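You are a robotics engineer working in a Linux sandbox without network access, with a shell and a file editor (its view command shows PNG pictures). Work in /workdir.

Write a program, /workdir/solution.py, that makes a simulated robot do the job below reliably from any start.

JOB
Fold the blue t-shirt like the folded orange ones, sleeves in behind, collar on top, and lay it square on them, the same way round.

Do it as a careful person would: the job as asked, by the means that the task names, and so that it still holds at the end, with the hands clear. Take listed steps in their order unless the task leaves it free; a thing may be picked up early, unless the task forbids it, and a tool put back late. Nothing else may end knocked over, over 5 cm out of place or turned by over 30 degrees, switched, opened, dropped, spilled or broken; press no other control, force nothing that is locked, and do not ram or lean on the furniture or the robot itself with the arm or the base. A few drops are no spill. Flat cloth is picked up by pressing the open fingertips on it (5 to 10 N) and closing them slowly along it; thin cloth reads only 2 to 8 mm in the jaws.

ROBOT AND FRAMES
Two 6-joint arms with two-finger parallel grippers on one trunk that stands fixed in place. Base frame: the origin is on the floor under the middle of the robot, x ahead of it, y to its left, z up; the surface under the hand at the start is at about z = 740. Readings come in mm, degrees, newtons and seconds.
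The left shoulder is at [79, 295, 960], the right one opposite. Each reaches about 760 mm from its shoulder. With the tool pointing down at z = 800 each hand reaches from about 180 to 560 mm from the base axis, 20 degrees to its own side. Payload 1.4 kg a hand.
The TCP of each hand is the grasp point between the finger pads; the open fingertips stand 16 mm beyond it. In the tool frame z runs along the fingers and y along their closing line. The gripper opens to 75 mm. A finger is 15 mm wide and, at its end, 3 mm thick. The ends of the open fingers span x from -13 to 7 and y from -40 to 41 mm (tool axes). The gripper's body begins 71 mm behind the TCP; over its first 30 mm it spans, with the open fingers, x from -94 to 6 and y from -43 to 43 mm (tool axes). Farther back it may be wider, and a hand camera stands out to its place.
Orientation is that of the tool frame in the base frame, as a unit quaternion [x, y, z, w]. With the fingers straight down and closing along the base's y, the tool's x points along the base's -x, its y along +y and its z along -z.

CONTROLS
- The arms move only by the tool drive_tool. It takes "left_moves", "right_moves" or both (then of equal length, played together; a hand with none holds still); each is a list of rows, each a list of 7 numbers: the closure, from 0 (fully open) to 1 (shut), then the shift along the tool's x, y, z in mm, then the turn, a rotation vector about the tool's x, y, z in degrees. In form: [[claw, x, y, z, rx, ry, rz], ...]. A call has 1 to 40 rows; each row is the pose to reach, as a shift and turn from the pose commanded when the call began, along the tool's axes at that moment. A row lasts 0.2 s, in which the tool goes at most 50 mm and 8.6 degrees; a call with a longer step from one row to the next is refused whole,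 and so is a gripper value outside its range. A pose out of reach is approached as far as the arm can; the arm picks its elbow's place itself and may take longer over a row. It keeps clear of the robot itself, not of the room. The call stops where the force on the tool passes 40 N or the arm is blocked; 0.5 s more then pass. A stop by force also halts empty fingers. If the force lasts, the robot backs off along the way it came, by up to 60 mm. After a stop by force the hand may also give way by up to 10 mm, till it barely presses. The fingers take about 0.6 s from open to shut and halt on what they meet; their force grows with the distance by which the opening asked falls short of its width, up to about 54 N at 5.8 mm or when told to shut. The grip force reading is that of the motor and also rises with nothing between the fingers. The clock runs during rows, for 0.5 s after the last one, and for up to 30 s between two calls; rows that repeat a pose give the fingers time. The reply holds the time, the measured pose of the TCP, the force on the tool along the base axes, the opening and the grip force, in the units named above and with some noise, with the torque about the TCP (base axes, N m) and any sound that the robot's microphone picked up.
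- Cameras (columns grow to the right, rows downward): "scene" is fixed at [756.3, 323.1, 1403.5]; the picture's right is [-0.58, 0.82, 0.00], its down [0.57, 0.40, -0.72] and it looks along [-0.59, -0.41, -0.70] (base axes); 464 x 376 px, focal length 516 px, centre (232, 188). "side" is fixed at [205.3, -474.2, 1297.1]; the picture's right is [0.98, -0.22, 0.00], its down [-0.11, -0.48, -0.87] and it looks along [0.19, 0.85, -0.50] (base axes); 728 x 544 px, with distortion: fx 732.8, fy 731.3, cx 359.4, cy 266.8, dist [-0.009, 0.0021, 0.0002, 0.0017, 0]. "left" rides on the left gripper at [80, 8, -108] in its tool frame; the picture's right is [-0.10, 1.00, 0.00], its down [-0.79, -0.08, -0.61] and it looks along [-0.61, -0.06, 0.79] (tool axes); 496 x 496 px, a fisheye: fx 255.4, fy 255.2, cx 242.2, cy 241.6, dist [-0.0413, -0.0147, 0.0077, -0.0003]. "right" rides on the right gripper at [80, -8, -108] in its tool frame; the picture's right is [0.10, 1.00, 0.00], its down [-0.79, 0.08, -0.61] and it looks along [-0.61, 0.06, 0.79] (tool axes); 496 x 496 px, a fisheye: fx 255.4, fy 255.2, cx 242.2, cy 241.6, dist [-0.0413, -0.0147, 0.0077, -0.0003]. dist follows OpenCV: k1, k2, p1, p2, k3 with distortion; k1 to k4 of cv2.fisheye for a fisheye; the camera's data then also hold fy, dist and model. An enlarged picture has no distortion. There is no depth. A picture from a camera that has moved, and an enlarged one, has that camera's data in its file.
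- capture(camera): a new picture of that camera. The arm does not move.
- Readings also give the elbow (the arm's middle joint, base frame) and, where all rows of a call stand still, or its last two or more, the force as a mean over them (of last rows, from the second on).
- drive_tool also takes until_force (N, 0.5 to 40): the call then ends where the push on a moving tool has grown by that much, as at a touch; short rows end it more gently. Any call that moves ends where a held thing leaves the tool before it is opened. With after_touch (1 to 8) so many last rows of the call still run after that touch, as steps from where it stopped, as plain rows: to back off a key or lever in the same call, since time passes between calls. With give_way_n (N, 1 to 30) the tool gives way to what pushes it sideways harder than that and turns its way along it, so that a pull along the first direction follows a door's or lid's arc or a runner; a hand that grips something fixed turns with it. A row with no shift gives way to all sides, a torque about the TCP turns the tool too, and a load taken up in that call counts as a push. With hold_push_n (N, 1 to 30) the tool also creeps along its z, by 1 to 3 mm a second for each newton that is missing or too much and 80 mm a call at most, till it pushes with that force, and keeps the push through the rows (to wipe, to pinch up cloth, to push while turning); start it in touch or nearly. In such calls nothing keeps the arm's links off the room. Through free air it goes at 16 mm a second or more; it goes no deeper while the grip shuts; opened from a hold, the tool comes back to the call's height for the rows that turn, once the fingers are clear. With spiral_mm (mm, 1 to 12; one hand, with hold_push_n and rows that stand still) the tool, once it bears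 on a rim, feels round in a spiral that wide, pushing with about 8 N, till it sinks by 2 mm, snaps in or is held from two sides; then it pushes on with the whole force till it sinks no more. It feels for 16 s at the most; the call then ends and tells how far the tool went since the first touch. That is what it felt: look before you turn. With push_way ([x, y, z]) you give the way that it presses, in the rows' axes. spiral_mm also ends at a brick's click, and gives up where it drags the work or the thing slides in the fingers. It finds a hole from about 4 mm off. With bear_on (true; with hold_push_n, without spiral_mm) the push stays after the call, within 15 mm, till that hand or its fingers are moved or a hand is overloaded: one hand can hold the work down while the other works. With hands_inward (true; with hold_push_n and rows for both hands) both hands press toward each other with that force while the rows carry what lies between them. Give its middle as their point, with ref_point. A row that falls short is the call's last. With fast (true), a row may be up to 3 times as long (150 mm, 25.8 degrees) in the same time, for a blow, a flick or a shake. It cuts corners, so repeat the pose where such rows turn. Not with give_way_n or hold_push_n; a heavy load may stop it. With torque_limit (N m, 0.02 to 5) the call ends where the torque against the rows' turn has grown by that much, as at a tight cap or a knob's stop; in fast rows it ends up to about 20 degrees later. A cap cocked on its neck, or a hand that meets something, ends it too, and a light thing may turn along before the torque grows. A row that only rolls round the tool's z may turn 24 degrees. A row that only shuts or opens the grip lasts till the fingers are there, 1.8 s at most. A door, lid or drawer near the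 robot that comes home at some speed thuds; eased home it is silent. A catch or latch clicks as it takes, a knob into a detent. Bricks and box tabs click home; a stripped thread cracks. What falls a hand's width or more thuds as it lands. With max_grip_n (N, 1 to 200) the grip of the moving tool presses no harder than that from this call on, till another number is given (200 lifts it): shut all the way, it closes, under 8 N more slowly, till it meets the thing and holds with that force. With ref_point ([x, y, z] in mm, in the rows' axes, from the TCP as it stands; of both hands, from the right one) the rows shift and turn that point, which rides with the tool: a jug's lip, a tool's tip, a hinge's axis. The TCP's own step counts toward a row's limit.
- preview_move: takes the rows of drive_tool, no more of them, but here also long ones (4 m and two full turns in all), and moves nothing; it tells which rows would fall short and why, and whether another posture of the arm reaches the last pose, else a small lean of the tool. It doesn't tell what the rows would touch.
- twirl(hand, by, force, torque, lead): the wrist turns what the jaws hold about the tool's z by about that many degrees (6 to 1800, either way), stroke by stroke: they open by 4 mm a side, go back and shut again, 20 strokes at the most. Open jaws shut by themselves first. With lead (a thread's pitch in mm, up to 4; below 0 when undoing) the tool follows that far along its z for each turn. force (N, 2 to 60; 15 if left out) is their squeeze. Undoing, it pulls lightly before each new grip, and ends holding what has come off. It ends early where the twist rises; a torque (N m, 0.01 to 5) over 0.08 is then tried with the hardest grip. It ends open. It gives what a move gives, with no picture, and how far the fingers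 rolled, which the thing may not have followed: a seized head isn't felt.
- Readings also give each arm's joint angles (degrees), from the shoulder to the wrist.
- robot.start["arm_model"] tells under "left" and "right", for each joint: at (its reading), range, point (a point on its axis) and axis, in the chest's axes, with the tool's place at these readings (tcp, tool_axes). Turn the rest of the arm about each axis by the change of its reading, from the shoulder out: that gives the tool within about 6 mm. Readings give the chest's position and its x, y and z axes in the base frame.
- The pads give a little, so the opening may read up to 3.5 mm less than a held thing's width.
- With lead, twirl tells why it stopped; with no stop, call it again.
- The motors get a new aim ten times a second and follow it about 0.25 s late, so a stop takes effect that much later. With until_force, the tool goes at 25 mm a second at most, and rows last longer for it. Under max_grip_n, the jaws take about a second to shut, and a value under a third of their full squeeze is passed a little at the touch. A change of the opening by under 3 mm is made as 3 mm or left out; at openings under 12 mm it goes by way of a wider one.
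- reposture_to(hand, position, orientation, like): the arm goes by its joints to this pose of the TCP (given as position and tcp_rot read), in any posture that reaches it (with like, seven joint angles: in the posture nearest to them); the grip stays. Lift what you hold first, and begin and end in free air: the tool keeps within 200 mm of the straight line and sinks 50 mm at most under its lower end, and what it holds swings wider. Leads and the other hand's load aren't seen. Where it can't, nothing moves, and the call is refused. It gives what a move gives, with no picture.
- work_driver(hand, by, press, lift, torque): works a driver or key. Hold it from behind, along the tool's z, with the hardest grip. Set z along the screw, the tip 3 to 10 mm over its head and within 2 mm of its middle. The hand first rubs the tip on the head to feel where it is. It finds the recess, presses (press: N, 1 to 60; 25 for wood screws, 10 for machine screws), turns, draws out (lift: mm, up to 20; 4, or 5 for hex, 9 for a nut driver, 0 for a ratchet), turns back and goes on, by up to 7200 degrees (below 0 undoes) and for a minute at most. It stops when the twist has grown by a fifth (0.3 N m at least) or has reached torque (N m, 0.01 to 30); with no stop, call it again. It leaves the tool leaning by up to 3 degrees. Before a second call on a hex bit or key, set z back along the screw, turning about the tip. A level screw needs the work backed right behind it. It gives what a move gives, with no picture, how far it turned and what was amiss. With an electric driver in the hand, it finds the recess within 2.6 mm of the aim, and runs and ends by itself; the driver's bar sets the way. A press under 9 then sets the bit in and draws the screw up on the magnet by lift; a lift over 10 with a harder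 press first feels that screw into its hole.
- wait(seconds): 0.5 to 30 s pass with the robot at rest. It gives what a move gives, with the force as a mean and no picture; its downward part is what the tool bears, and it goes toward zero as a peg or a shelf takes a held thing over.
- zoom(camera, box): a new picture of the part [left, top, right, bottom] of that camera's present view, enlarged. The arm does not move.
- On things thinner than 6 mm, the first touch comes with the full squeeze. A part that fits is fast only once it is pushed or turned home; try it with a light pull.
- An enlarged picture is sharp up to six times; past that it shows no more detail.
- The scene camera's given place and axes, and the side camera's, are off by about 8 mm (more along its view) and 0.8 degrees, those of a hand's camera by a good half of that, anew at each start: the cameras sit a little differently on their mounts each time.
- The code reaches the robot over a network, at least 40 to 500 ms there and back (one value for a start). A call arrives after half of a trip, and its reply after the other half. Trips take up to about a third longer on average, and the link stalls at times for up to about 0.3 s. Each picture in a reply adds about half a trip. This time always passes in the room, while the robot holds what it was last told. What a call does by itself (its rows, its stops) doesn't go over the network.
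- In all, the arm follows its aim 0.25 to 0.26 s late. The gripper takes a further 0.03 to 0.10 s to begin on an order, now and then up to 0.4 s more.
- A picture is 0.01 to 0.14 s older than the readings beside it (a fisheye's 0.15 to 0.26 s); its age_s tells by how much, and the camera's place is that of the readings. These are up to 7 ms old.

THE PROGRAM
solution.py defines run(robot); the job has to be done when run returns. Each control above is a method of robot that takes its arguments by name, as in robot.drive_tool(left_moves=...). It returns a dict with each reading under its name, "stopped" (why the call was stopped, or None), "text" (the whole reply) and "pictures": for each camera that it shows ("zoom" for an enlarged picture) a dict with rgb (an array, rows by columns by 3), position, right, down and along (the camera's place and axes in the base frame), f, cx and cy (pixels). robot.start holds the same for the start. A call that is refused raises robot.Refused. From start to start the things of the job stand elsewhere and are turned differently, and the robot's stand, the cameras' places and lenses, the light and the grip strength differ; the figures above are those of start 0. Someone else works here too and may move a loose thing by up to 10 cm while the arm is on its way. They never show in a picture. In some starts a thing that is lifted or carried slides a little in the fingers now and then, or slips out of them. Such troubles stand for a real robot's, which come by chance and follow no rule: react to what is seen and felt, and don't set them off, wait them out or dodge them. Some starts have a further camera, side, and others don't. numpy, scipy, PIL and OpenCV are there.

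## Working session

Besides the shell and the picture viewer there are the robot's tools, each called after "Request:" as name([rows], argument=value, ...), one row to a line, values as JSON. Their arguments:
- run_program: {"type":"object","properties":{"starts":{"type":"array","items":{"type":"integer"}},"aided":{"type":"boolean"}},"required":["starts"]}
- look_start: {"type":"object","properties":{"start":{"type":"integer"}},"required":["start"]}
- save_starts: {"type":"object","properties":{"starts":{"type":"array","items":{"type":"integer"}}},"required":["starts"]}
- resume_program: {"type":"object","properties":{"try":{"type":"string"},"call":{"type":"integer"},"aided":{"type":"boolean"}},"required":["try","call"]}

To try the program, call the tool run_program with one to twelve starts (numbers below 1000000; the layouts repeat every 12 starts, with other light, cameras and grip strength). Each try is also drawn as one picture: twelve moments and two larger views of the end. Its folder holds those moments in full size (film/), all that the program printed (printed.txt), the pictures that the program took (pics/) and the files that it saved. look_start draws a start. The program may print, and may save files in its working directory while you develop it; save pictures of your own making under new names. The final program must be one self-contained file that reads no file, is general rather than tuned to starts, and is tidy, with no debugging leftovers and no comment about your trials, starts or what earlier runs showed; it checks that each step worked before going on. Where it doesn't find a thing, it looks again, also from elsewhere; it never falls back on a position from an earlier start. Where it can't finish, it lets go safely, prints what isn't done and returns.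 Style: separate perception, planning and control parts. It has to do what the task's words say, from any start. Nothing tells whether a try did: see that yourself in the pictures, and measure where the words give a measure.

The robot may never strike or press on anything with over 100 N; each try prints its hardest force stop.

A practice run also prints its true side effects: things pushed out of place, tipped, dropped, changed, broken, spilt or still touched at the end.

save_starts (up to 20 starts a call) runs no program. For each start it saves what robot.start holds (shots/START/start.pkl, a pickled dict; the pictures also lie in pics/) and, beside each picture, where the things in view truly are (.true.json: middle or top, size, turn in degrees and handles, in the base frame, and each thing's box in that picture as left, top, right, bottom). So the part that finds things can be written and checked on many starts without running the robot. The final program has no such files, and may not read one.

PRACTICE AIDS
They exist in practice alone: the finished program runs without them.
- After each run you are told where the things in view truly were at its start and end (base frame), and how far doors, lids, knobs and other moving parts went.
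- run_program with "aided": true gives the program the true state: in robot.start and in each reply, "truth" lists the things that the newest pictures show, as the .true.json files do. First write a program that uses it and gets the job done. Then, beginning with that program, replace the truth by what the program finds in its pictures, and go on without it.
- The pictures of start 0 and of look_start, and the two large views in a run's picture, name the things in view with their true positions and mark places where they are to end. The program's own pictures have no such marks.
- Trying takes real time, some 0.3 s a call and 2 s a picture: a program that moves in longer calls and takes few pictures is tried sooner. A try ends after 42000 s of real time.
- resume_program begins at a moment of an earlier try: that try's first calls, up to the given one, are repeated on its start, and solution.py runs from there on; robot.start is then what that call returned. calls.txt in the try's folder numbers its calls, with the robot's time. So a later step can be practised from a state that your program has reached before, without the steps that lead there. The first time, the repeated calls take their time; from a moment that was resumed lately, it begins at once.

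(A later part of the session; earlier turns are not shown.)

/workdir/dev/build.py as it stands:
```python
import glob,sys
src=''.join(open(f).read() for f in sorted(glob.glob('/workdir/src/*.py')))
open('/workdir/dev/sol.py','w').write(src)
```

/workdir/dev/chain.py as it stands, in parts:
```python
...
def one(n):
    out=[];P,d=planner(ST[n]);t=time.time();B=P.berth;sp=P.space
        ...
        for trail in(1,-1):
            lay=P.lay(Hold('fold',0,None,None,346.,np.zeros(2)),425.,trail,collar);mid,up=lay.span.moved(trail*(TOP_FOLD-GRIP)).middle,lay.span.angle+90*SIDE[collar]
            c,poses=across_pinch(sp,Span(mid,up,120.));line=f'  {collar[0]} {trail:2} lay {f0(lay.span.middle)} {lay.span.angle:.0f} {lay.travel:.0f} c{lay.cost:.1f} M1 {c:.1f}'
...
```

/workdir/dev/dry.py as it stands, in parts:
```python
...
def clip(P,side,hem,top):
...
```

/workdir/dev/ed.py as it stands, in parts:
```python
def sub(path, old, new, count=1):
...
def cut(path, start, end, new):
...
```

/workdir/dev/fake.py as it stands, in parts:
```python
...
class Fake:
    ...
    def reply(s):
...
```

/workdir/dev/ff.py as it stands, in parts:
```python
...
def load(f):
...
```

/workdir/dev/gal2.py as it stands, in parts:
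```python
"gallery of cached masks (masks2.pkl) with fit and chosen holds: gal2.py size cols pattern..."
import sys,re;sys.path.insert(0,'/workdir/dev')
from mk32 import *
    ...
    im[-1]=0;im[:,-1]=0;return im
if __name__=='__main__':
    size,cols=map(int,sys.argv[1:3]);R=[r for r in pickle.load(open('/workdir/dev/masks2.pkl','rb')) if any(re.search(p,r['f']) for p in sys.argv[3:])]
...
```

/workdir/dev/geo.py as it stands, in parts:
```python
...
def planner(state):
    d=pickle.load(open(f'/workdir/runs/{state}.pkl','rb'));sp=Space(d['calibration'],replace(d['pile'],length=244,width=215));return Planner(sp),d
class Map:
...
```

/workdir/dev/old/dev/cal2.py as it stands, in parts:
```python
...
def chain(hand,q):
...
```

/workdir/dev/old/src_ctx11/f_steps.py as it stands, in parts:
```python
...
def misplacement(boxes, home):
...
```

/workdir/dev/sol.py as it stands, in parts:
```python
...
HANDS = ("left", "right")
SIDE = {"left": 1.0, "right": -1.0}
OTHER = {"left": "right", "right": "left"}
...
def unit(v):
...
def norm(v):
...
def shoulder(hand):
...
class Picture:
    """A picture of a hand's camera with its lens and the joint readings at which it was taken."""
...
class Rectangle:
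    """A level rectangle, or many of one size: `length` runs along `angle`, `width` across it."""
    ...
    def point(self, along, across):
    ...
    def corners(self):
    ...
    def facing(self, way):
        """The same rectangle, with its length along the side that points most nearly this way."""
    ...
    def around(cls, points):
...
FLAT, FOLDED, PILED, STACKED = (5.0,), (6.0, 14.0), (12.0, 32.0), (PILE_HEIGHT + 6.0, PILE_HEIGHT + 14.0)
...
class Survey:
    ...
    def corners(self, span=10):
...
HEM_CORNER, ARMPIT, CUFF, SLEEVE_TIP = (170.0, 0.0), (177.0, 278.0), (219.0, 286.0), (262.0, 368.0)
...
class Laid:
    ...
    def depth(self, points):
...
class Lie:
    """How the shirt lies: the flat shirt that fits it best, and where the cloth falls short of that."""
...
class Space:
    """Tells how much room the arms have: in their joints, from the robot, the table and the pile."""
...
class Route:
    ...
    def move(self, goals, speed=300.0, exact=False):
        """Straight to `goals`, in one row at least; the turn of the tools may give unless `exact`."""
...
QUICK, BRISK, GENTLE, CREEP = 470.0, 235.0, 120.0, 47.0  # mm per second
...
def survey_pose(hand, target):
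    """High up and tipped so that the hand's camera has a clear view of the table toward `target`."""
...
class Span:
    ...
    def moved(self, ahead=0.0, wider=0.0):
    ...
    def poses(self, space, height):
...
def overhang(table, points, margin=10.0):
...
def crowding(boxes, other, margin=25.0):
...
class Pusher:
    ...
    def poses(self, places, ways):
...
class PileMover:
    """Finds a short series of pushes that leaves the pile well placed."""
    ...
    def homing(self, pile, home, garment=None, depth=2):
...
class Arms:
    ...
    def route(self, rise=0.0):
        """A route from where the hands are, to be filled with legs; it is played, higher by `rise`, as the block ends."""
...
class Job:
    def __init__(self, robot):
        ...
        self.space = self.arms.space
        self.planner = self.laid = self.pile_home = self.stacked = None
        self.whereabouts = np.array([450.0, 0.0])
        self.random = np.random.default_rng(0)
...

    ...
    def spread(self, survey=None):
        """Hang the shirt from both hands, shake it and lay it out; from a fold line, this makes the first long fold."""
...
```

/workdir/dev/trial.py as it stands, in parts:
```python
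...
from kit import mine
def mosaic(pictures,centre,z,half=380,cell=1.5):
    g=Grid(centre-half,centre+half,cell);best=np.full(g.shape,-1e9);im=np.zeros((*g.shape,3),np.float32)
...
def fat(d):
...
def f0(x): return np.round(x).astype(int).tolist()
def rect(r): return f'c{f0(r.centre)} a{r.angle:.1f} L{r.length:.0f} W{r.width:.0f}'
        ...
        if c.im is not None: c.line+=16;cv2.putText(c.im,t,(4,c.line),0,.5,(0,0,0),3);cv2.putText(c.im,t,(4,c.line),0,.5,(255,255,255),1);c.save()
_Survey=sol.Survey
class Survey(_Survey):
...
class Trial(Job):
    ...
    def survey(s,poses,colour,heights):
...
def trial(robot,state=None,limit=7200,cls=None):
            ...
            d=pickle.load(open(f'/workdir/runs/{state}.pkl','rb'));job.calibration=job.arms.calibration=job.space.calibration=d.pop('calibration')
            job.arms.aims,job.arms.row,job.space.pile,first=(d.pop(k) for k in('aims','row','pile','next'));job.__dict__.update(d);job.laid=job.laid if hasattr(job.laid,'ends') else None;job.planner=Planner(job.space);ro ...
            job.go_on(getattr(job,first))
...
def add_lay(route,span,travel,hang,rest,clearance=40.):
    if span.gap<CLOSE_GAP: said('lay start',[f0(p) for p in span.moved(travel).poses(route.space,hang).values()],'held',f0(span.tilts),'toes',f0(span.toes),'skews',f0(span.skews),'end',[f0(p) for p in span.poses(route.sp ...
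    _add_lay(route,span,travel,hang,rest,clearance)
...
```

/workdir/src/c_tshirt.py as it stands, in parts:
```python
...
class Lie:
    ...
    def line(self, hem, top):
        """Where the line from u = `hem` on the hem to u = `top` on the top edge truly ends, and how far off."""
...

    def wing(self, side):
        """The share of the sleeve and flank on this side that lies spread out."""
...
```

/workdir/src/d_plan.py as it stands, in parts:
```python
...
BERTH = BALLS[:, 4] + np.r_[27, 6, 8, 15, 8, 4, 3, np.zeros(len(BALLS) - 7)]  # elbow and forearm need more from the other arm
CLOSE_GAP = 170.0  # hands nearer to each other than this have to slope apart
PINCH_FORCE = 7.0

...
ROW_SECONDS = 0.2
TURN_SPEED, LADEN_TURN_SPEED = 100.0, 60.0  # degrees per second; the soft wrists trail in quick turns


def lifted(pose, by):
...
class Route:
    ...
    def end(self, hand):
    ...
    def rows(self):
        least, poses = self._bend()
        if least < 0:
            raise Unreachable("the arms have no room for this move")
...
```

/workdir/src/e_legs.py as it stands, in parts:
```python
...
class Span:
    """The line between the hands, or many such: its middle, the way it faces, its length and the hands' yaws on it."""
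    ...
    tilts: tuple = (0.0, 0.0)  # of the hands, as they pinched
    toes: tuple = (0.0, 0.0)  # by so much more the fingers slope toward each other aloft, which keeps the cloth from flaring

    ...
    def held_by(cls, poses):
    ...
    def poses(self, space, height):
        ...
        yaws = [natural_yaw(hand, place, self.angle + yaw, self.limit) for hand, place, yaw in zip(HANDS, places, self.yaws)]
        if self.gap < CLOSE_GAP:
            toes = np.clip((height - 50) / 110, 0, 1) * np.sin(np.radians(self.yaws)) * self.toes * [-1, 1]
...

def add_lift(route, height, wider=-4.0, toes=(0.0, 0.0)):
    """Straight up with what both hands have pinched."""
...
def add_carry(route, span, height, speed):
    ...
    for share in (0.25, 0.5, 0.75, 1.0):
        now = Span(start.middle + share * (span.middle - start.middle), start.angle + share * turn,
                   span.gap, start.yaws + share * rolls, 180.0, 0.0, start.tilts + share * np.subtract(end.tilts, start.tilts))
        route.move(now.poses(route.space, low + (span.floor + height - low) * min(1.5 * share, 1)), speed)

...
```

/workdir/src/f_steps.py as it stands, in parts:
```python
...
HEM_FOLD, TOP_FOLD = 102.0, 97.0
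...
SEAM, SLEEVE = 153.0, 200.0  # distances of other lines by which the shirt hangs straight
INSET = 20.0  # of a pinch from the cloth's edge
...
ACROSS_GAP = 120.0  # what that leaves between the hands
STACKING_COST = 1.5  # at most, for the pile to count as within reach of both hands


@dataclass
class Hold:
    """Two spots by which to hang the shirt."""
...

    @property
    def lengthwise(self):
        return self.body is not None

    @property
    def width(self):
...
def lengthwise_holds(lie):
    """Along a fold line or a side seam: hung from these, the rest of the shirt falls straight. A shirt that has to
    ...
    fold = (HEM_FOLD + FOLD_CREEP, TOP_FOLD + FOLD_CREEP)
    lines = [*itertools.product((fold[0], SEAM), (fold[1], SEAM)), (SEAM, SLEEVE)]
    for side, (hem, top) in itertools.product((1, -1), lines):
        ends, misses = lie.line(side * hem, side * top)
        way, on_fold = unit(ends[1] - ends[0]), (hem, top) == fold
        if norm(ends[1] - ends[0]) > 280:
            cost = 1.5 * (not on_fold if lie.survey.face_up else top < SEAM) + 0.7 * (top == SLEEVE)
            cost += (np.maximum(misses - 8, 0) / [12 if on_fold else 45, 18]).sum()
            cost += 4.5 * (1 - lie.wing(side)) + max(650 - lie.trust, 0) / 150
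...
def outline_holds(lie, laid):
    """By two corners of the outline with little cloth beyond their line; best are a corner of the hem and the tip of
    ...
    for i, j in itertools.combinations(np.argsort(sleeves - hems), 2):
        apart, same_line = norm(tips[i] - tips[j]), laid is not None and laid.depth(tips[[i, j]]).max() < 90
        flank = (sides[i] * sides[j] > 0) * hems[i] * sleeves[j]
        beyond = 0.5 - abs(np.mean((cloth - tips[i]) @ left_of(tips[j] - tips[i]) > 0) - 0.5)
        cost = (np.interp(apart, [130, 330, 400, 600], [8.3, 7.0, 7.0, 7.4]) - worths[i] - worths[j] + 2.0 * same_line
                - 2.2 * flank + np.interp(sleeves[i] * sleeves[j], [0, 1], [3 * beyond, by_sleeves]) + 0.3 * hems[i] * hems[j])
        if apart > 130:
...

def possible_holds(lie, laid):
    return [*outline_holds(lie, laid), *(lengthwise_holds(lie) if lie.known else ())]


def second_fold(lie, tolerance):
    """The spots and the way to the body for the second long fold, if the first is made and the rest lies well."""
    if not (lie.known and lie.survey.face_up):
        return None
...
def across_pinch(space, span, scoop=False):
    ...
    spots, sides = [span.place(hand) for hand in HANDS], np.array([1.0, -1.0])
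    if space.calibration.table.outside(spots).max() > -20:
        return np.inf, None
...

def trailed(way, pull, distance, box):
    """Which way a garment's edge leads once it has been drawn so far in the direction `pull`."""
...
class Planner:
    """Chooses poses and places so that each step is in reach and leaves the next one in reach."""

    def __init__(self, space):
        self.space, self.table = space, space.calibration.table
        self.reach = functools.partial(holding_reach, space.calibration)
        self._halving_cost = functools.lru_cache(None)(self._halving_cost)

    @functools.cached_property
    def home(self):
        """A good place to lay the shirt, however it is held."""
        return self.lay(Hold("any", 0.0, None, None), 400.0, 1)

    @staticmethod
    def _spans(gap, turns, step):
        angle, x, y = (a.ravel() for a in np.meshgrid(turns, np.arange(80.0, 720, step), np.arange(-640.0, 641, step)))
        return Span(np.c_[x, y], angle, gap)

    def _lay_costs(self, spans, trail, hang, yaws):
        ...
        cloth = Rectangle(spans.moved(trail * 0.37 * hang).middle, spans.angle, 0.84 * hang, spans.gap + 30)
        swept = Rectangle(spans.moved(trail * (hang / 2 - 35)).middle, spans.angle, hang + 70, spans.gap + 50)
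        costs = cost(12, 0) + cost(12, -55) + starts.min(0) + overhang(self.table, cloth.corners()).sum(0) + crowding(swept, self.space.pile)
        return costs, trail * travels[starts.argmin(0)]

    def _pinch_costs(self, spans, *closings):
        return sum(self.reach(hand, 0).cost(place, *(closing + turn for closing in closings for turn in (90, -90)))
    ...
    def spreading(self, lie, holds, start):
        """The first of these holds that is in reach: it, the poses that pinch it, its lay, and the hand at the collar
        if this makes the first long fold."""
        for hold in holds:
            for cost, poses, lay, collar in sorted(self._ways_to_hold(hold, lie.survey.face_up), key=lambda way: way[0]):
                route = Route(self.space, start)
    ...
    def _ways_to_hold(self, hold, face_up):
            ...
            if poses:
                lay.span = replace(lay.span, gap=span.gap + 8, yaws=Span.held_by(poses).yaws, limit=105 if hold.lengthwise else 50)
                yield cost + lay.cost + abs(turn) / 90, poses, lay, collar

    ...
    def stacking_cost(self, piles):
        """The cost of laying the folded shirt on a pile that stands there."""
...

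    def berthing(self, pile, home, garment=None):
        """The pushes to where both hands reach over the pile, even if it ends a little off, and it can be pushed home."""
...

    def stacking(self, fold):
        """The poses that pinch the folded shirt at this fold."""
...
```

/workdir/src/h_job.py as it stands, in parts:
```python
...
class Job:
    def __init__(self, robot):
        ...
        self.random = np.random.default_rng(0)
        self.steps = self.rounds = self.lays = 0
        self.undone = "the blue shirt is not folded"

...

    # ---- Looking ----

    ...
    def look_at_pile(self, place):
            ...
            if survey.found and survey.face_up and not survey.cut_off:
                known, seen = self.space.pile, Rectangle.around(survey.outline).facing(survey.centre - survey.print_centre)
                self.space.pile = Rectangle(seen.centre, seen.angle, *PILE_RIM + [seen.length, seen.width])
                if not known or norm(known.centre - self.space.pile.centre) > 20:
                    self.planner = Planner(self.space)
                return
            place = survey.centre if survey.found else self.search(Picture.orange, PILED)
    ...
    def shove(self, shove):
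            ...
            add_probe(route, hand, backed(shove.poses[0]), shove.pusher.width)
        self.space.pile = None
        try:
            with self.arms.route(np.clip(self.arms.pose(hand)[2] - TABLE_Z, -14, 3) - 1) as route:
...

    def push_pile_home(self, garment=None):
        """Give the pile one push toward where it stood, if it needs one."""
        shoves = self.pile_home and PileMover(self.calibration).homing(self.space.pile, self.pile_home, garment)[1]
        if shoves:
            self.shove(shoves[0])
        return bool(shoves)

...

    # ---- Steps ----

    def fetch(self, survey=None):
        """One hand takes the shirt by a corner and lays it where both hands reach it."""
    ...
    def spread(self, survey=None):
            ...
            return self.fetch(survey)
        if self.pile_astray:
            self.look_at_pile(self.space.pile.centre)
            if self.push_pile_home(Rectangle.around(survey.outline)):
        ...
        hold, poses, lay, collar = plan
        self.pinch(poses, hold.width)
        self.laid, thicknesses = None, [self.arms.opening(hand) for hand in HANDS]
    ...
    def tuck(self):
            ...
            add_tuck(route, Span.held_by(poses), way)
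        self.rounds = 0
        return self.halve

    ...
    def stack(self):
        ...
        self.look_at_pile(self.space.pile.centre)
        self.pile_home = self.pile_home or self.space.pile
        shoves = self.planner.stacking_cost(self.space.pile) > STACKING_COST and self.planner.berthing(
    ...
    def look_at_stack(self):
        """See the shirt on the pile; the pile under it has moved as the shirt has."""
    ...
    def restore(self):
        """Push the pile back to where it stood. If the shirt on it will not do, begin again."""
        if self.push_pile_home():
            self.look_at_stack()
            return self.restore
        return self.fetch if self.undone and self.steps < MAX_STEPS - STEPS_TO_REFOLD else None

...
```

View /tmp/m.png

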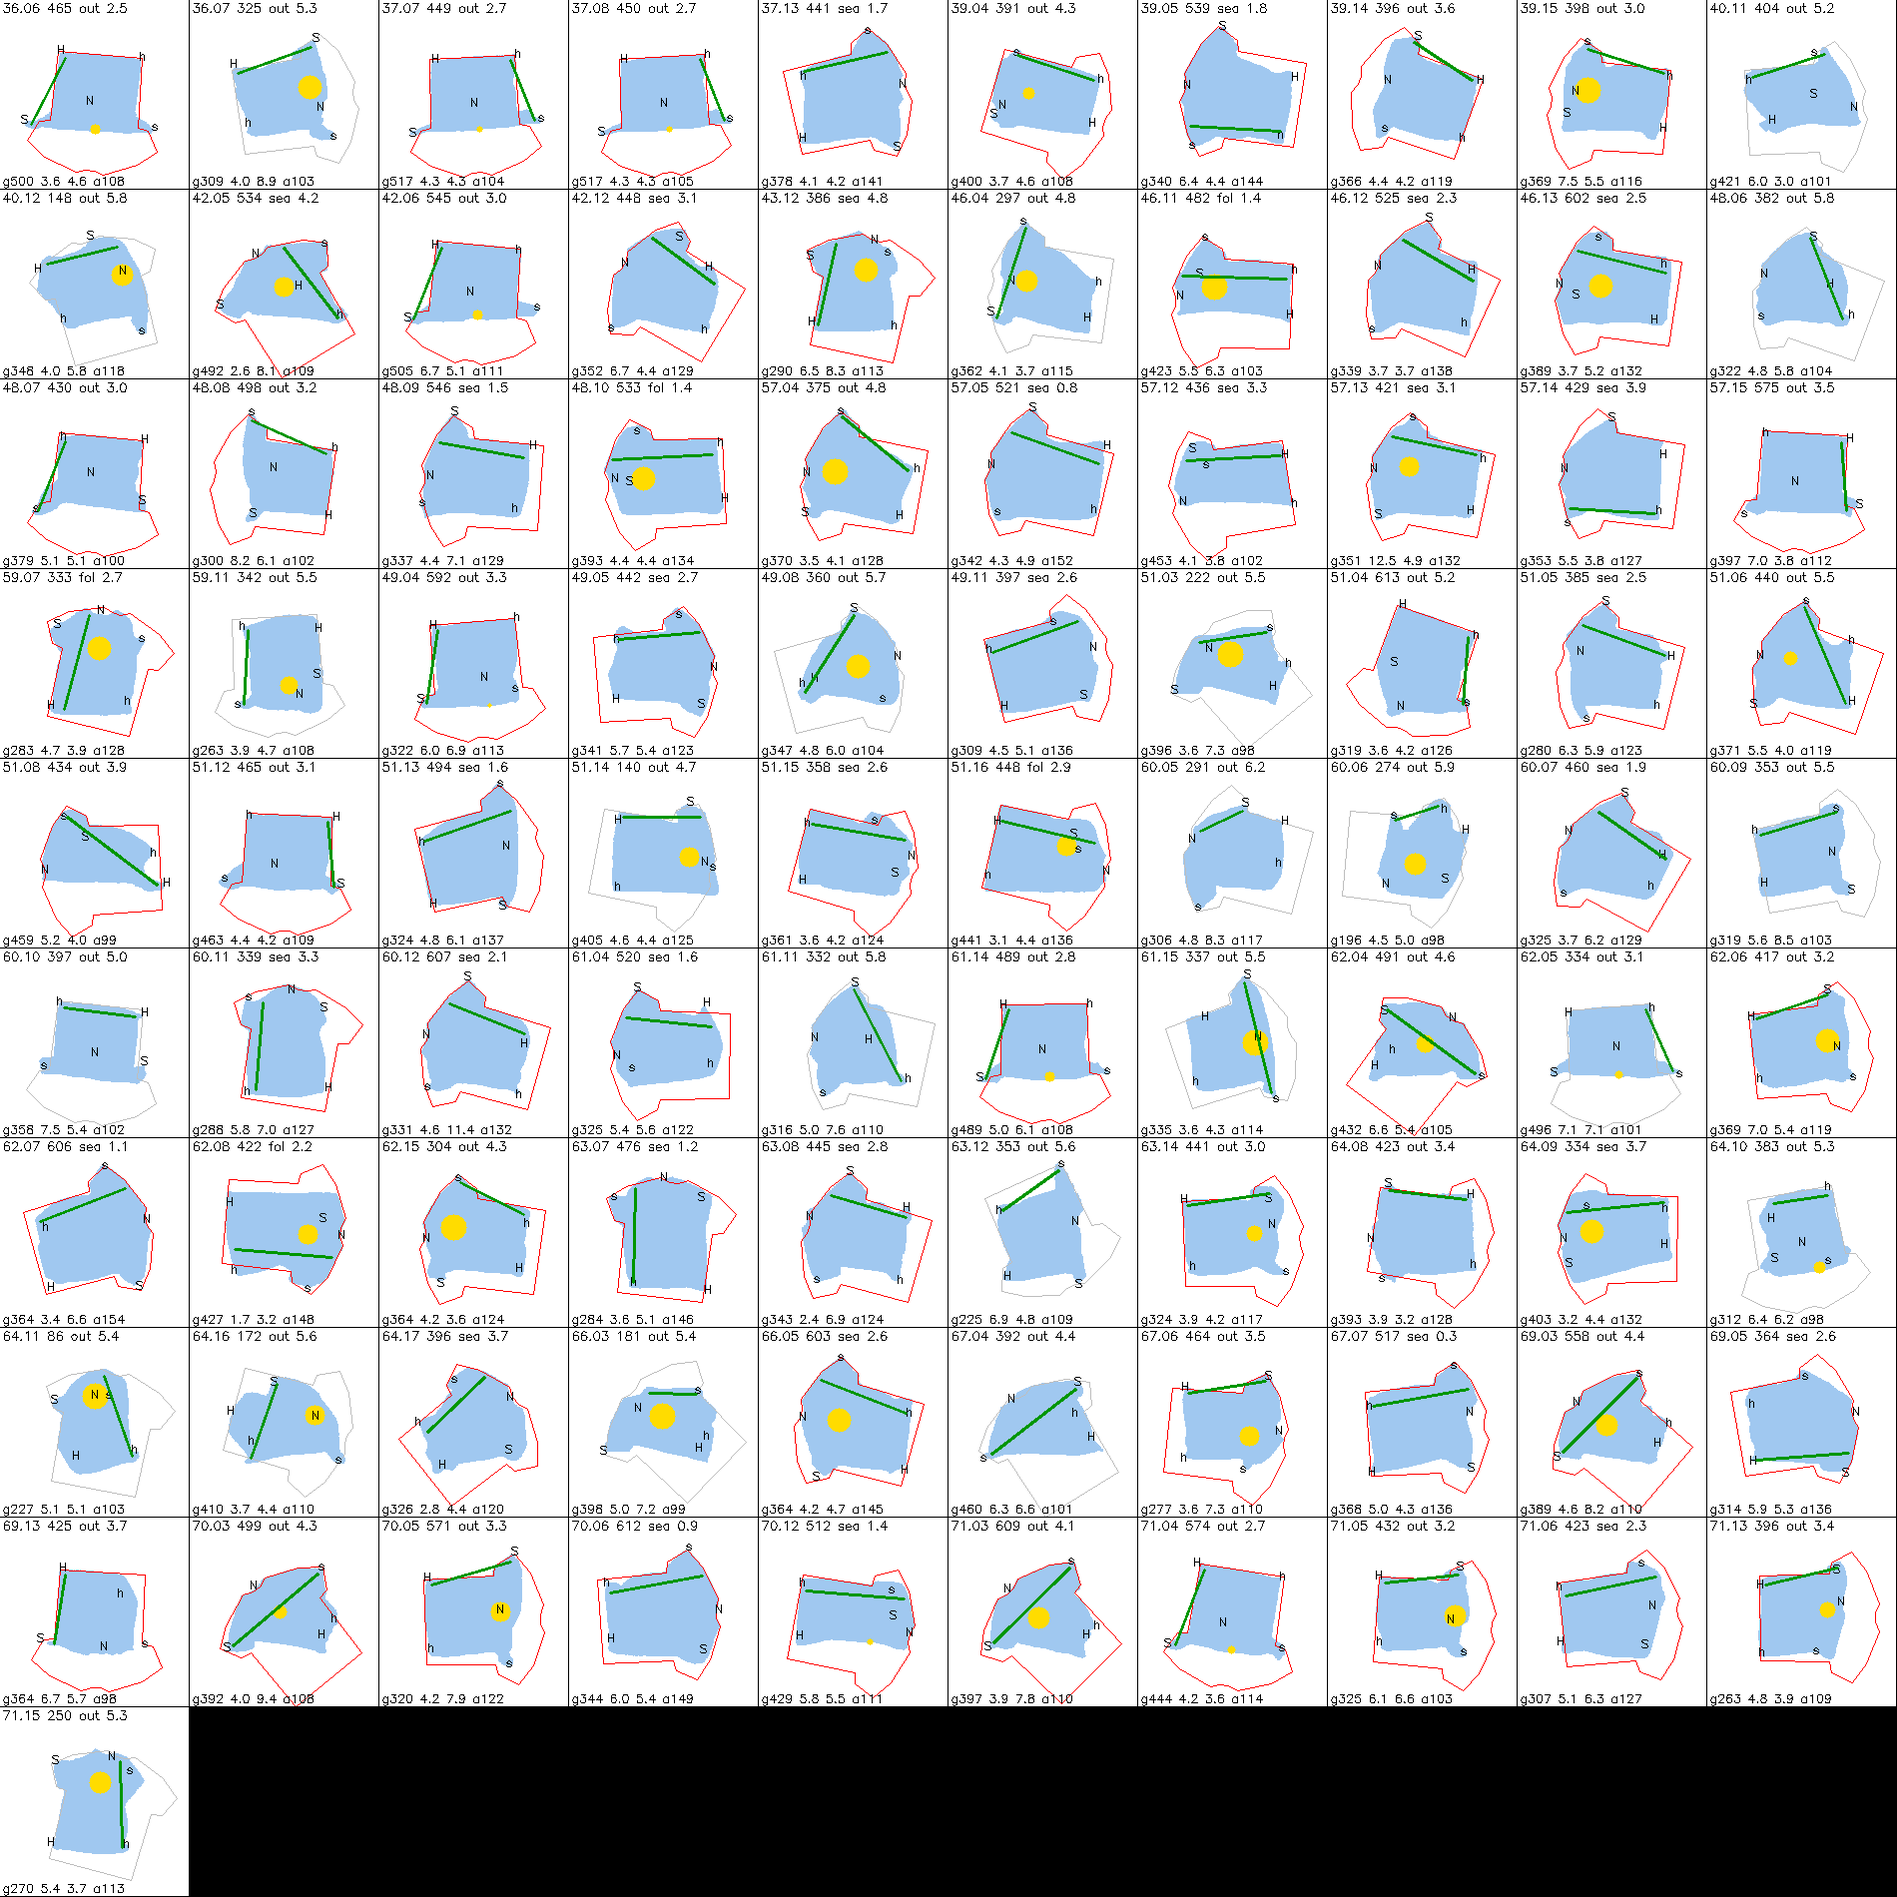

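```bash
cd /workdir/dev; export OMP_NUM_THREADS=1; cat > /tmp/e.py <<'E'
from ed import *
sub('c_tshirt.py',"""    def wing(self, side):""","""    def hem_corner(self, side):
        \"\"\"How far from the middle the cloth has its lowest corner on this side.\"\"\"
        own = self.spread.own(self.survey.outline) * [side, 1]
        return own[np.argmax(own @ [1, -1.2]), 0]

    def wing(self, side):""")
cut('f_steps.py',"    lines = [*itertools.product((fold[0], SEAM)","        ends, misses = lie.line(side * hem","""    lines = [(side, hem, top) for side in (1, -1) for hem in (fold[0], SEAM, max(lie.hem_corner(side) - INSET, 60))
             for top in (fold[1], SEAM, SLEEVE)]
    for side, hem, top in lines:
""")
sub('f_steps.py',"+ 0.7 * (top == SLEEVE)\n","+ 0.7 * (top == SLEEVE) + abs(top - hem) / 120\n")
E
PYTHONPATH=. python3 /tmp/e.py; python3 build.py; python3 gal2.py 190 10 start39/look_05 start57/look_14 start69/look_05 start51/look_06 start57/look_04 start62/look_15 start66/look_05 start64/look_09 start46/look_1[23] start62/look_04 start70/look_03 start69/look_03 start71/look_03 start42/look_05 start63/look_08 start51/look_08 start59/look_0[57] start36/look_05
cat > rp.py <<'E'
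"replay a spreading step offline: rp.py run_dir look_no"
import sys;sys.path.insert(0,'/workdir/dev')
from fake import *
import trial,glob
from trial import *
trial.said=lambda *a:print('  ',*a)
class Replay(Job):
    def __init__(s,run,look):
        f=glob.glob(f'/workdir/runs/{run}/look_{look:02d}*')[0];s.L=L=pickle.load(open(f,'rb'))
        st=[x for x in sorted(glob.glob(f'/workdir/runs/{run}/state_*')) if int(x.split('state_')[1][:3])<L['call']][-1];d=pickle.load(open(st,'rb'))
        s.fake=F=Fake(0);F.verbose=False;F.p=dict(zip(HANDS,d['aims']));F.start.update(F.reply());super().__init__(F)
        s.calibration=s.arms.calibration=s.space.calibration=d['calibration'];s.space.pile=d['pile'];s.arms.row=d['row'];s.pile_home=d.get('pile_home') or d['pile'];s.planner=Planner(s.space,s.pile_home);s.laid=L['laid'];s.whereabouts=d['whereabouts']
    def look_at_shirt(s,heights=FLAT):
        with s.arms.route() as r: r.move({h:survey_pose(h,s.whereabouts) for h in HANDS},QUICK)
        return trial._Survey([fat(p) for p in s.L['pictures']],s.L['table'],Picture.blue,heights)
    def pinch(s,poses,*a): print('   pinch',*[f0(p) for p in poses.values()]);super().pinch(poses,*a)
    def pull_taut(s,span,height): return span.gap+20
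    def look_at_pile(s,p): pass
    def shove(s,t): print('   shove',t.pusher,rect(t.end));super().shove(t)
if __name__=='__main__':
    J=Replay(sys.argv[1],int(sys.argv[2]));t=time.time();print(getattr(J,(sys.argv[3:]or['spread'])[0])().__name__,round(time.time()-t),'s')
E
```

```text
20
```

View /tmp/m.png

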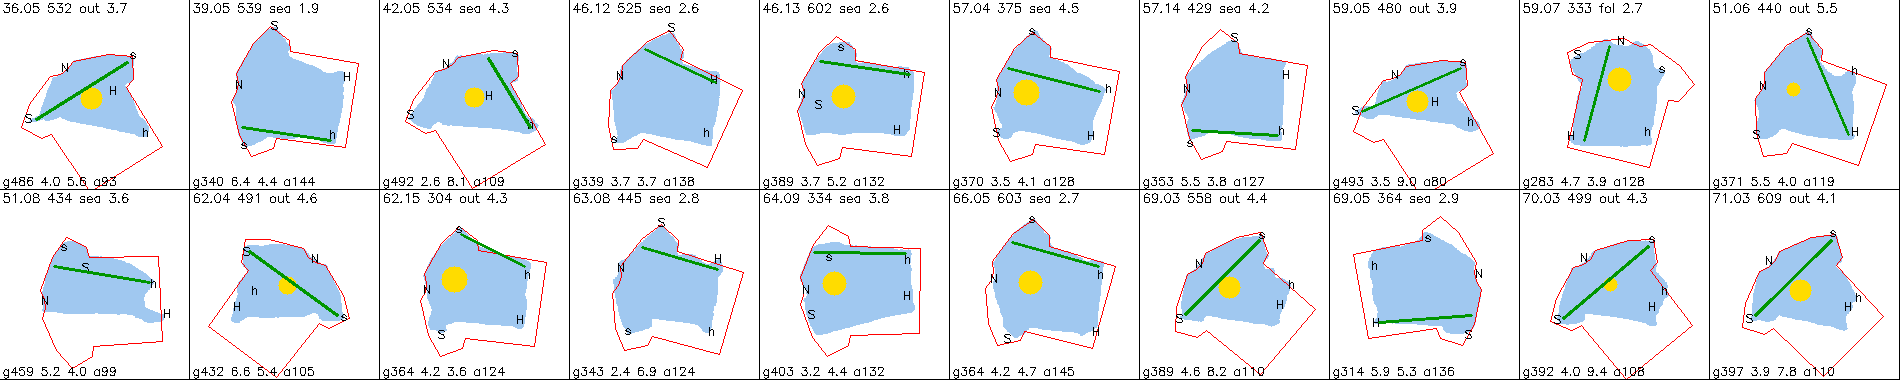

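```bash
cd /workdir/dev; export OMP_NUM_THREADS=1; cat > /tmp/e.py <<'E'
from ed import *
sub('f_steps.py',"""        apart, same_line = norm(tips[i] - tips[j]), laid is not None and laid.depth(tips[[i, j]]).max() < 90
        flank = (sides[i] * sides[j] > 0) * hems[i] * sleeves[j]
""","""        apart, flank = norm(tips[i] - tips[j]), (sides[i] * sides[j] > 0) * hems[i] * sleeves[j]
""")
sub('f_steps.py',"""- worths[i] - worths[j] + 2.0 * same_line
                - 2.2 * flank + np.interp""","""- worths[i] - worths[j] - 2.2 * flank
                + np.interp""")
cut('f_steps.py',"def possible_holds","def second_fold",'''def possible_holds(lie, laid):
    """All holds; those along the edge that was held last, which has not been shaken out, cost more."""
    holds = [*outline_holds(lie, laid), *(lengthwise_holds(lie) if lie.known else ())]
    return [replace(hold, cost=hold.cost + 1.8 * bool(laid and laid.depth(hold.spots).max() < 90)) for hold in holds]


''')
sub('f_steps.py',"""    def __init__(self, space):
        self.space, self.table = space, space.calibration.table
""","""    def __init__(self, space, pile_home):
        self.space, self.table, self.pile_home = space, space.calibration.table, pile_home
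        self.mover = PileMover(space.calibration)
""")
sub('f_steps.py',"""    @staticmethod
    def _spans(""",'''    @functools.cached_property
    def collar_bias(self):
        """By how much the first long fold is harder with the collar in the left hand than in the right."""
        fold = Hold("fold", 0.0, None, None, 1.0, SLEEVE_TIP[0] + TOP_FOLD - 15, np.zeros(2))
        left, right = (np.mean([min(self.lay(fold, 425.0, trail, hand).cost, 8) for trail in (1, -1)]) for hand in HANDS)
        return np.clip(left - right, -1.4, 1.4)

    @staticmethod
    def _spans(''')
sub('f_steps.py',"""        for hold in holds:
            for cost, poses, lay, collar in""","""        def bias(hold):
            collar = min(HANDS, key=lambda hand: norm(hold.spots - [shoulder(OTHER[hand])[:2], shoulder(hand)[:2]]).max())
            return hold.upright * abs(unit(hold.spots[1] - hold.spots[0])[0]) * SIDE[collar] * self.collar_bias / 2

        for hold in sorted(holds, key=lambda hold: hold.cost + bias(hold)):
            for cost, poses, lay, collar in""")
sub('f_steps.py',"""                yield cost + lay.cost + abs(turn) / 90, poses, lay, collar""","""                cost += hold.upright * self.collar_bias * order[0]
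                yield cost + lay.cost + abs(turn) / 90, poses, lay, collar""")
cut('f_steps.py',"    def berthing(self","    def stacking(self",'''    def _shoves(self, goal_cost, garment):
        """The pushes that leave the pile well placed, and where it can be pushed home from."""
        return self.mover.plan(self.space.pile, goal_cost, garment,
                               extra=lambda end: self.mover.homing(end, self.pile_home, depth=1)[0])[1]

    def clearing(self, garment):
        """The pushes that take the pile from where the shirt is best spread, if it is much in the way."""
        free = Planner(Space(self.space.calibration), None).home
        if self.home.cost < free.cost + CROWDING_COST:
            return []
        return self._shoves(lambda piles: np.minimum(crowding(piles, swept(free.span, 1, free.travel), 0), 40), garment)

    def berthing(self, garment=None):
        """The pushes to where both hands reach over the pile, even if it ends a little off."""
        def cost(piles):
            return 2 * sum(self.stacking_cost(replace(piles, centre=piles.point(8, 8 * side), angle=piles.angle + 5 * side))
                           for side in (1, -1))

        return self._shoves(cost, garment) if self.stacking_cost(self.space.pile) > STACKING_COST else []

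    @functools.cached_property
    def berth(self):
        """Where the pile will stand once both hands reach over it."""
        shoves = self.berthing()
        return shoves[-1].goal if shoves else self.space.pile

''')
sub('f_steps.py',"""        swept = Rectangle(spans.moved(trail * (hang / 2 - 35)).middle, spans.angle, hang + 70, spans.gap + 50)
        costs = cost(12, 0) + cost(12, -55) + starts.min(0) + overhang(self.table, cloth.corners()).sum(0) + crowding(swept, self.space.pile)
""","""        costs = cost(12, 0) + cost(12, -55) + starts.min(0) + overhang(self.table, cloth.corners()).sum(0)
        if self.space.pile:
            costs += crowding(swept(spans, trail, hang), self.space.pile)
""")
sub('f_steps.py',"def trailed(way",'''def swept(spans, trail, hang):
    """The part of the table that the cloth and the fingers pass over in a lay."""
    return Rectangle(spans.moved(trail * (hang / 2 - 35)).middle, spans.angle, hang + 70, spans.gap + 50)


def trailed(way''')
sub('f_steps.py',"within reach of both hands\n","within reach of both hands\nCROWDING_COST = 3.0  # at most, for it to count as out of the way\n")
# job
sub('h_job.py',"""                if not known or norm(known.centre - self.space.pile.centre) > 20:
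                    self.planner = Planner(self.space)
""","""                if not self.pushed:
                    self.pile_home = self.space.pile
                self.planner = Planner(self.space, self.pile_home)
""")
sub('h_job.py',"known, seen = self.space.pile, Rectangle.around(survey.outline).facing(survey.centre - survey.print_centre)","seen = Rectangle.around(survey.outline).facing(survey.centre - survey.print_centre)")
sub('h_job.py',"""        self.space.pile = None
        try:""","""        self.space.pile, self.pushed = None, True
        try:""")
sub('h_job.py',"""        self.steps = self.rounds = self.lays = 0
""","""        self.steps, self.lays, self.tried, self.pushed = 0, 0, [], False
""")
cut('h_job.py',"    def push_pile_home","    # ---- Steps ----",'''    @property
    def pile_astray(self):
        return self.pushed and misplacement(self.space.pile, self.pile_home) > 1.5

''')
cut('h_job.py',"        if self.pile_astray:\n            self.look_at_pile","        self.pinch(poses, hold.width)",'''        shoves = self.planner.clearing(Rectangle.around(survey.outline))
        if shoves:
            self.shove(shoves[0])
            self.look_at_pile(self.space.pile.centre)
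            return self.spread
        lie = Lie(survey, self.laid)
        plan = self.planner.spreading(lie, [self.varied(hold) for hold in possible_holds(lie, self.laid)], self.arms.row)
        if not plan:
            return self.fetch(survey)
        hold, poses, lay, collar = plan
        self.tried.append(hold.kind)
''')
sub('h_job.py',"    # ---- Looking ----",'''    def varied(self, hold):
        """The hold at a cost that keeps the job from going round in circles."""
        whim = np.clip(0.15 * (len(self.tried) - 5), 0, 2.0) * self.random.random()
        stale = 0.6 * hold.lengthwise * max(self.tried[-5:].count(hold.kind) - 1, 0)
        return replace(hold, cost=hold.cost + stale + whim * (hold.kind != "fold"))

    # ---- Looking ----''')
sub('h_job.py',"        self.rounds = 0\n","        self.tried = []\n")
cut('h_job.py',"        self.pile_home = self.pile_home or self.space.pile","        if shoves:\n            self.shove(shoves[0])\n            return self.stack","        shoves = self.planner.berthing(packet)\n")
cut('h_job.py',"        if self.push_pile_home():","        return self.fetch if self.undone","""        shoves = self.pushed and self.planner.mover.homing(self.space.pile, self.pile_home)[1]
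        if shoves:
            self.shove(shoves[0])
            self.look_at_stack()
            return self.restore
""")
sub('/workdir/dev/geo.py',"return Planner(sp),d","return Planner(sp,sp.pile),d")
sub('/workdir/dev/chain.py',"Hold('fold',0,None,None,346.","Hold('fold',0,None,None,1.,346.")
sub('/workdir/dev/trial.py',"job.planner=Planner(job.space);","job.pile_home=job.pile_home or job.space.pile;job.planner=Planner(job.space,job.pile_home);")
E
PYTHONPATH=. python3 /tmp/e.py; python3 build.py; (python3 rp.py 033_start63 5; python3 rp.py 033_start49 5; python3 rp.py 033_start51 8) 2>&1 | cut -c1-330 & (python3 rp.py 033_start63 7;  python3 rp.py 033_start61 12; ls ../runs/033_start70/look*; ls ../runs/033_start62/look* ) > /tmp/o2 2>&1; wait; cut -c1-330 /tmp/o2; grep -h -B3 -A3 'NO ROOM' ../runs/033_start{63,49,62,70}/log.txt | grep -E 'NO ROOM|pinch' | cut -c1-400; grep -E 'pinch|PRINT' ../runs/033_start61/log.txt | tail -6 | cut -c1-500
```

```text
Traceback (most recent call last):
  File "/workdir/dev/rp.py", line 21, in <module>
    J=Replay(sys.argv[1],int(sys.argv[2]));t=time.time();print(getattr(J,(sys.argv[3:]or['spread'])[0])().__name__,round(time.time()-t),'s')
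                                                               ~~~~~~~~~~~~~~~~~~~~~~~~~~~~~~~~~~~~~~~~^^
  File "/workdir/dev/sol.py", line 2184, in spread
    survey = survey or self.look_at_shirt()
                       ~~~~~~~~~~~~~~~~~~^^
  File "/workdir/dev/rp.py", line 15, in look_at_shirt
    return trial._Survey([fat(p) for p in s.L['pictures']],s.L['table'],Picture.blue,heights)
           ^^^^^^^^^^^^^
AttributeError: 'function' object has no attribute '_Survey'
Traceback (most recent call last):
  File "/workdir/dev/rp.py", line 21, in <module>
    J=Replay(sys.argv[1],int(sys.argv[2]));t=time.time();print(getattr(J,(sys.argv[3:]or['spread'])[0])().__name__,round(time.time()-t),'s')
                                                               ~~~~~~~~~~~~~~~~~~~~~~~~~~~~~~~~~~~~~~~~^^
  File "/workdir/dev/sol.py", line 2184, in spread
    survey = survey or self.look_at_shirt()
                       ~~~~~~~~~~~~~~~~~~^^
  File "/workdir/dev/rp.py", line 15, in look_at_shirt
    return trial._Survey([fat(p) for p in s.L['pictures']],s.L['table'],Picture.blue,heights)
           ^^^^^^^^^^^^^
AttributeError: 'function' object has no attribute '_Survey'
Traceback (most recent call last):
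  File "/workdir/dev/rp.py", line 21, in <module>
    J=Replay(sys.argv[1],int(sys.argv[2]));t=time.time();print(getattr(J,(sys.argv[3:]or['spread'])[0])().__name__,round(time.time()-t),'s')
                                                               ~~~~~~~~~~~~~~~~~~~~~~~~~~~~~~~~~~~~~~~~^^
  File "/workdir/dev/sol.py", line 2184, in spread
    survey = survey or self.look_at_shirt()
                       ~~~~~~~~~~~~~~~~~~^^
  File "/workdir/dev/rp.py", line 15, in look_at_shirt
    return trial._Survey([fat(p) for p in s.L['pictures']],s.L['table'],Picture.blue,heights)
           ^^^^^^^^^^^^^
AttributeError: 'function' object has no attribute '_Survey'
Traceback (most recent call last):
  File "/workdir/dev/rp.py", line 21, in <module>
    J=Replay(sys.argv[1],int(sys.argv[2]));t=time.time();print(getattr(J,(sys.argv[3:]or['spread'])[0])().__name__,round(time.time()-t),'s')
                                                               ~~~~~~~~~~~~~~~~~~~~~~~~~~~~~~~~~~~~~~~~^^
  File "/workdir/dev/sol.py", line 2184, in spread
    survey = survey or self.look_at_shirt()
                       ~~~~~~~~~~~~~~~~~~^^
  File "/workdir/dev/rp.py", line 15, in look_at_shirt
    return trial._Survey([fat(p) for p in s.L['pictures']],s.L['table'],Picture.blue,heights)
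           ^^^^^^^^^^^^^
AttributeError: 'function' object has no attribute '_Survey'
Traceback (most recent call last):
  File "/workdir/dev/rp.py", line 21, in <module>
    J=Replay(sys.argv[1],int(sys.argv[2]));t=time.time();print(getattr(J,(sys.argv[3:]or['spread'])[0])().__name__,round(time.time()-t),'s')
                                                               ~~~~~~~~~~~~~~~~~~~~~~~~~~~~~~~~~~~~~~~~^^
  File "/workdir/dev/sol.py", line 2184, in spread
    survey = survey or self.look_at_shirt()
                       ~~~~~~~~~~~~~~~~~~^^
  File "/workdir/dev/rp.py", line 15, in look_at_shirt
    return trial._Survey([fat(p) for p in s.L['pictures']],s.L['table'],Picture.blue,heights)
           ^^^^^^^^^^^^^
AttributeError: 'function' object has no attribute '_Survey'
../runs/033_start70/look_01_start_orange.pkl
../runs/033_start70/look_02_spread_blue.pkl
../runs/033_start70/look_03_spread_blue.pkl
../runs/033_start70/look_04_spread_blue.pkl
../runs/033_start70/look_05_spread_blue.pkl
../runs/033_start70/look_06_spread_blue.pkl
../runs/033_start70/look_07_spread_blue.pkl
../runs/033_start70/look_08_tuck_blue.pkl
../runs/033_start70/look_09_halve_blue.pkl
../runs/033_start70/look_10_halve_blue.pkl
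../runs/033_start70/look_11_spread_blue.pkl
../runs/033_start70/look_12_spread_blue.pkl
../runs/033_start70/look_13_spread_blue.pkl
../runs/033_start70/look_14_tuck_blue.pkl
../runs/033_start70/look_15_tuck_blue.pkl
../runs/033_start70/look_16_halve_blue.pkl
../runs/033_start70/look_17_stack_blue.pkl
../runs/033_start70/look_18_stack_blue.pkl
../runs/033_start62/look_01_start_orange.pkl
../runs/033_start62/look_02_spread_blue.pkl
../runs/033_start62/look_03_spread_blue.pkl
../runs/033_start62/look_04_spread_blue.pkl
../runs/033_start62/look_05_spread_blue.pkl
../runs/033_start62/look_06_spread_blue.pkl
../runs/033_start62/look_07_spread_blue.pkl
../runs/033_start62/look_08_spread_blue.pkl
../runs/033_start62/look_09_tuck_blue.pkl
../runs/033_start62/look_10_tuck_blue.pkl
../runs/033_start62/look_11_halve_blue.pkl
../runs/033_start62/look_12_stack_blue.pkl
../runs/033_start62/look_13_stack_blue.pkl
../runs/033_start62/look_14_spread_blue.pkl
../runs/033_start62/look_15_spread_blue.pkl
>> pinch ('l', [469, -52, -73, 15], 'err', [-10, 0, 2], 5.4) ('r', [297, -56, -68, 0], 'err', [12, 6, 3], 7.5)
>> NO ROOM point 17/22 L3 -19.7 [[491, 109, 1214, 39, -32, -78], [401, -30, 1214, -12, 35, 38]] from [[469, -52, 740, -73, 15, 0], [297, -56, 740, -68, 0, 0]] to [[484, 170, 1250, 80, 28, -56], [470, 2, 1250, 18, 60, 36]]
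>> NO ROOM point 41/45 Rbody -0.2 [[263, 368, 753, 58, 0, 0], [227, -39, 753, 90, 5, 2]] from [[492, 366, 1250, 58, 39, -45], [453, -76, 1250, 80, 42, -50]] to [[263, 368, 843, 58, 0, 0], [227, -39, 843, 95, 4, 6]]
>> NO ROOM point 41/45 Rbody -0.9 [[263, 394, 753, 43, 0, 0], [227, -24, 753, 91, 6, 1]] from [[493, 395, 1250, 43, 56, -33], [452, -66, 1250, 81, 42, -50]] to [[263, 394, 843, 43, 0, 0], [227, -24, 843, 97, 5, 7]]
>> NO ROOM point 12/50 L3 -1.0 [[497, 219, 1250, 51, 32, -46], [484, 67, 1250, 94, 23, -67]] from [[482, 257, 1250, 34, 46, -39], [463, 33, 1250, 90, 45, -54]] to [[403, 408, 843, -21, 0, 0], [244, 270, 843, 55, 33, 18]]
>> NO ROOM point 38/70 R3 -15.5 [[604, -55, 1184, -83, 95, 31], [516, -107, 1184, 134, -79, -19]] from [[480, 233, 1250, -10, 65, 2], [465, 57, 1250, 89, 51, -55]] to [[357, 373, 843, -45, 0, -21], [249, 265, 843, 42, 27, 22]]
>> pinch ('l', [636, -35, -15, 45], 'err', [-3, -6, -1], 5.0) ('r', [275, -220, 48, 0], 'err', [-1, 4, 0], 4.7)
>> pinch ('l', [271, -97, 46, 0], 'err', [1, 310, 370], 39.8) ('r', [454, -24, 124, 25], 'err', [-206, -149, 366], 40.5)
>> PRINT spread: left hand would fall short: row 18 (row 18: the arm would meet the other arm; short by 6.0 mm and 1.0 degrees; another posture of the arm reaches the last pose)
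>> pinch ('l', [306, 376, 83, 0], 'err', [-4, 2, 0], 5.0) ('r', [452, -22, 124, 0], 'err', [-7, -3, -2], 6.1)
>> pinch ('l', [552, -92, -45, 35], 'err', [-5, -2, -1], 3.6) ('r', [303, -177, -73, 0], 'err', [8, 2, 0], 4.3)
>> pinch ('l', [497, 130, 61, 0], 'err', [-8, 3, -2], 6.3) ('r', [659, -80, 28, 40], 'err', [-9, 8, -3], 6.3)
```

```bash
cd /workdir/dev; export OMP_NUM_THREADS=1; cat > /tmp/e.py <<'E'
from ed import *
sub('e_legs.py',"    toes: tuple = (0.0, 0.0)  # by so much more the fingers slope toward each other aloft, which keeps the cloth from flaring",
"    toes: tuple = None  # of hands that face each other: by so much more they slope aloft, to keep the cloth from flaring")
sub('e_legs.py',"if self.gap < CLOSE_GAP:","if self.toes is not None:")
sub('e_legs.py',"wider=-4.0, toes=(0.0, 0.0)","wider=-4.0, toes=None")
cut('e_legs.py',"        now = Span(start.middle + share","        route.move(now.poses","""        now = Span(start.middle + share * (span.middle - start.middle), start.angle + share * turn, span.gap,
                   start.yaws + share * rolls, 180.0, tilts=start.tilts + share * np.subtract(end.tilts, start.tilts),
                   toes=None if span.toes is None else (0.0, 0.0))
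""")
sub('d_plan.py',"CLOSE_GAP = 170.0  # hands nearer to each other than this have to slope apart\n","")
sub('d_plan.py',"in quick turns\n","in quick turns\nCLOSE_GAP = 170.0  # hands nearer to each other than this would wring cloth out of the jaws in quick turns\n")
sub('d_plan.py',"if least < 0:","if least < -1.5:")
sub('f_steps.py',"""                lay.span = replace(lay.span, gap=span.gap + 8, yaws=Span.held_by(poses).yaws, limit=105 if hold.lengthwise else 50)
""","""                limit = 105 if hold.lengthwise else np.interp(span.gap, [150, 250], [25, 50])
                lay.span = replace(lay.span, gap=span.gap + 8, yaws=Span.held_by(poses).yaws, limit=limit)
""")
sub('/workdir/dev/rp.py',"trial._Survey","sol.Survey")
sub('/workdir/dev/rp.py',"trial.said=","sys.modules['trial'].said=")
sub('/workdir/dev/trial.py',"if span.gap<CLOSE_GAP:","if span.toes is not None:")
E
PYTHONPATH=. python3 /tmp/e.py; python3 build.py; (python3 rp.py 033_start63 5; python3 rp.py 033_start49 5; python3 rp.py 033_start60 2;python3 rp.py 033_start70 18; ) 2>&1 | cut -c1-330 & (python3 rp.py 033_start63 7;  python3 rp.py 033_start61 12; python3 rp.py 033_start62 5; python3 rp.py 033_start64 9 ) > /tmp/o2 2>&1; wait; cut -c1-330 /tmp/o2; cd ..; python3 dev/mont.py /tmp/m.png 3 500 runs/033_start51/top_{08,09,10}*.png; grep pinch runs/033_start51/log.txt | sed -n 7,9p
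```

```text
   lie score 262 origin [344, 174] angle 84 wings 0.58 0.0 face False
   HOLD outline 5.2 rank 0 gap 281 slack True lay [320, 100] -5.0 350 4.4 None | first [('outline', 5.2), ('outline', 6.6), ('outline', 4.5), ('outline', 5.8), ('outline', 2.9)]
   pinch [507, 227, 740, 31, 0, 0] [469, -52, 740, -23, 0, 0]
spread 52 s
   lie score 442 origin [385, 50] angle 275 wings 0.18 0.85 face False
   HOLD seam 2.7 rank 31 gap 324 slack True lay [300, 0] 0.0 418 0.0 None | first [('outline', 7.5), ('outline', 7.6), ('outline', 8.1), ('outline', 6.4), ('outline', 7.6)]
   pinch [525, 204, 740, -85, 0, 0] [553, -119, 740, 95, 15, 0]
spread 67 s
   lie score 302 origin [324, 24] angle 227 wings 0.0 0.29 face False
   HOLD outline 7.3 rank 13 gap 170 slack True lay [300, 160] -5.0 385 3.0 None | first [('outline', 7.8), ('outline', 8.0), ('outline', 8.0), ('outline', 7.9), ('outline', 7.6)]
   pinch [466, 195, 740, 49, 0, 0] [388, 45, 740, 6, 0, 0]
spread 49 s
   lie score 317 origin [520, 42] angle 219 wings 0.54 0.0 face False
   HOLD outline 7.6 rank 3 gap 176 slack True lay [300, 160] -5.0 385 3.0 None | first [('outline', 7.7), ('outline', 7.8), ('outline', 8.2), ('outline', 7.6)]
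   pinch [276, 107, 740, -7, 0, 0] [338, -58, 740, 80, 20, 0]
spread 42 s
   lie score 476 origin [445, -1] angle 353 wings 0.56 0.84 face False
   HOLD seam 1.5 rank 26 gap 376 slack True lay [580, 160] -5.0 -407 0.0 None | first [('outline', 8.5), ('outline', 6.2), ('outline', 6.7), ('outline', 5.4), ('outline', 7.4)]
   pinch [644, 128, 740, -21, 40, 0] [268, 136, 740, -41, 0, 0]
spread 58 s
   lie score 247 origin [248, 142] angle 24 wings 0.73 0.24 face False
   HOLD outline 5.1 rank 3 gap 207 slack True lay [300, 160] -5.0 385 3.3 None | first [('outline', 5.7), ('outline', 6.9), ('outline', 5.7), ('outline', 5.1), ('outline', 9.2)]
   pinch [462, 184, 740, 18, 0, 0] [454, -24, 740, 114, 0, 0]
spread 67 s
   lie score 334 origin [324, 38] angle 185 wings 0.43 0.52 face True
   HOLD outline 3.1 rank 2 gap 269 slack True lay [300, 160] -5.0 385 3.2 None | first [('outline', 5.3), ('outline', 6.3), ('outline', 3.1), ('outline', 3.8), ('outline', 6.8)]
   pinch [553, -90, 740, -42, 35, 0] [308, -200, 740, 46, 0, 0]
spread 56 s
   lie score 334 origin [429, -336] angle 90 wings 0.78 0.3 face True
   HOLD seam 4.1 rank 19 gap 388 slack True lay [540, -300] 30.0 -379 0.0 None | first [('outline', 6.8), ('outline', 7.8), ('outline', 7.1), ('outline', 4.4), ('outline', 7.6)]
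   pinch [537, -134, 740, -76, 45, 0] [566, -521, 740, -76, 25, 0]
spread 29 s
>> pinch ('l', [540, 269, 25, 0], 'err', [-2, 0, 2], 5.5) ('r', [266, -90, 66, 0], 'err', [-9, 4, -2], 42.6)
>> PRINT spread: a pinch came up empty
  File "/workdir/dev/trial.py", line 77, in pinch
```

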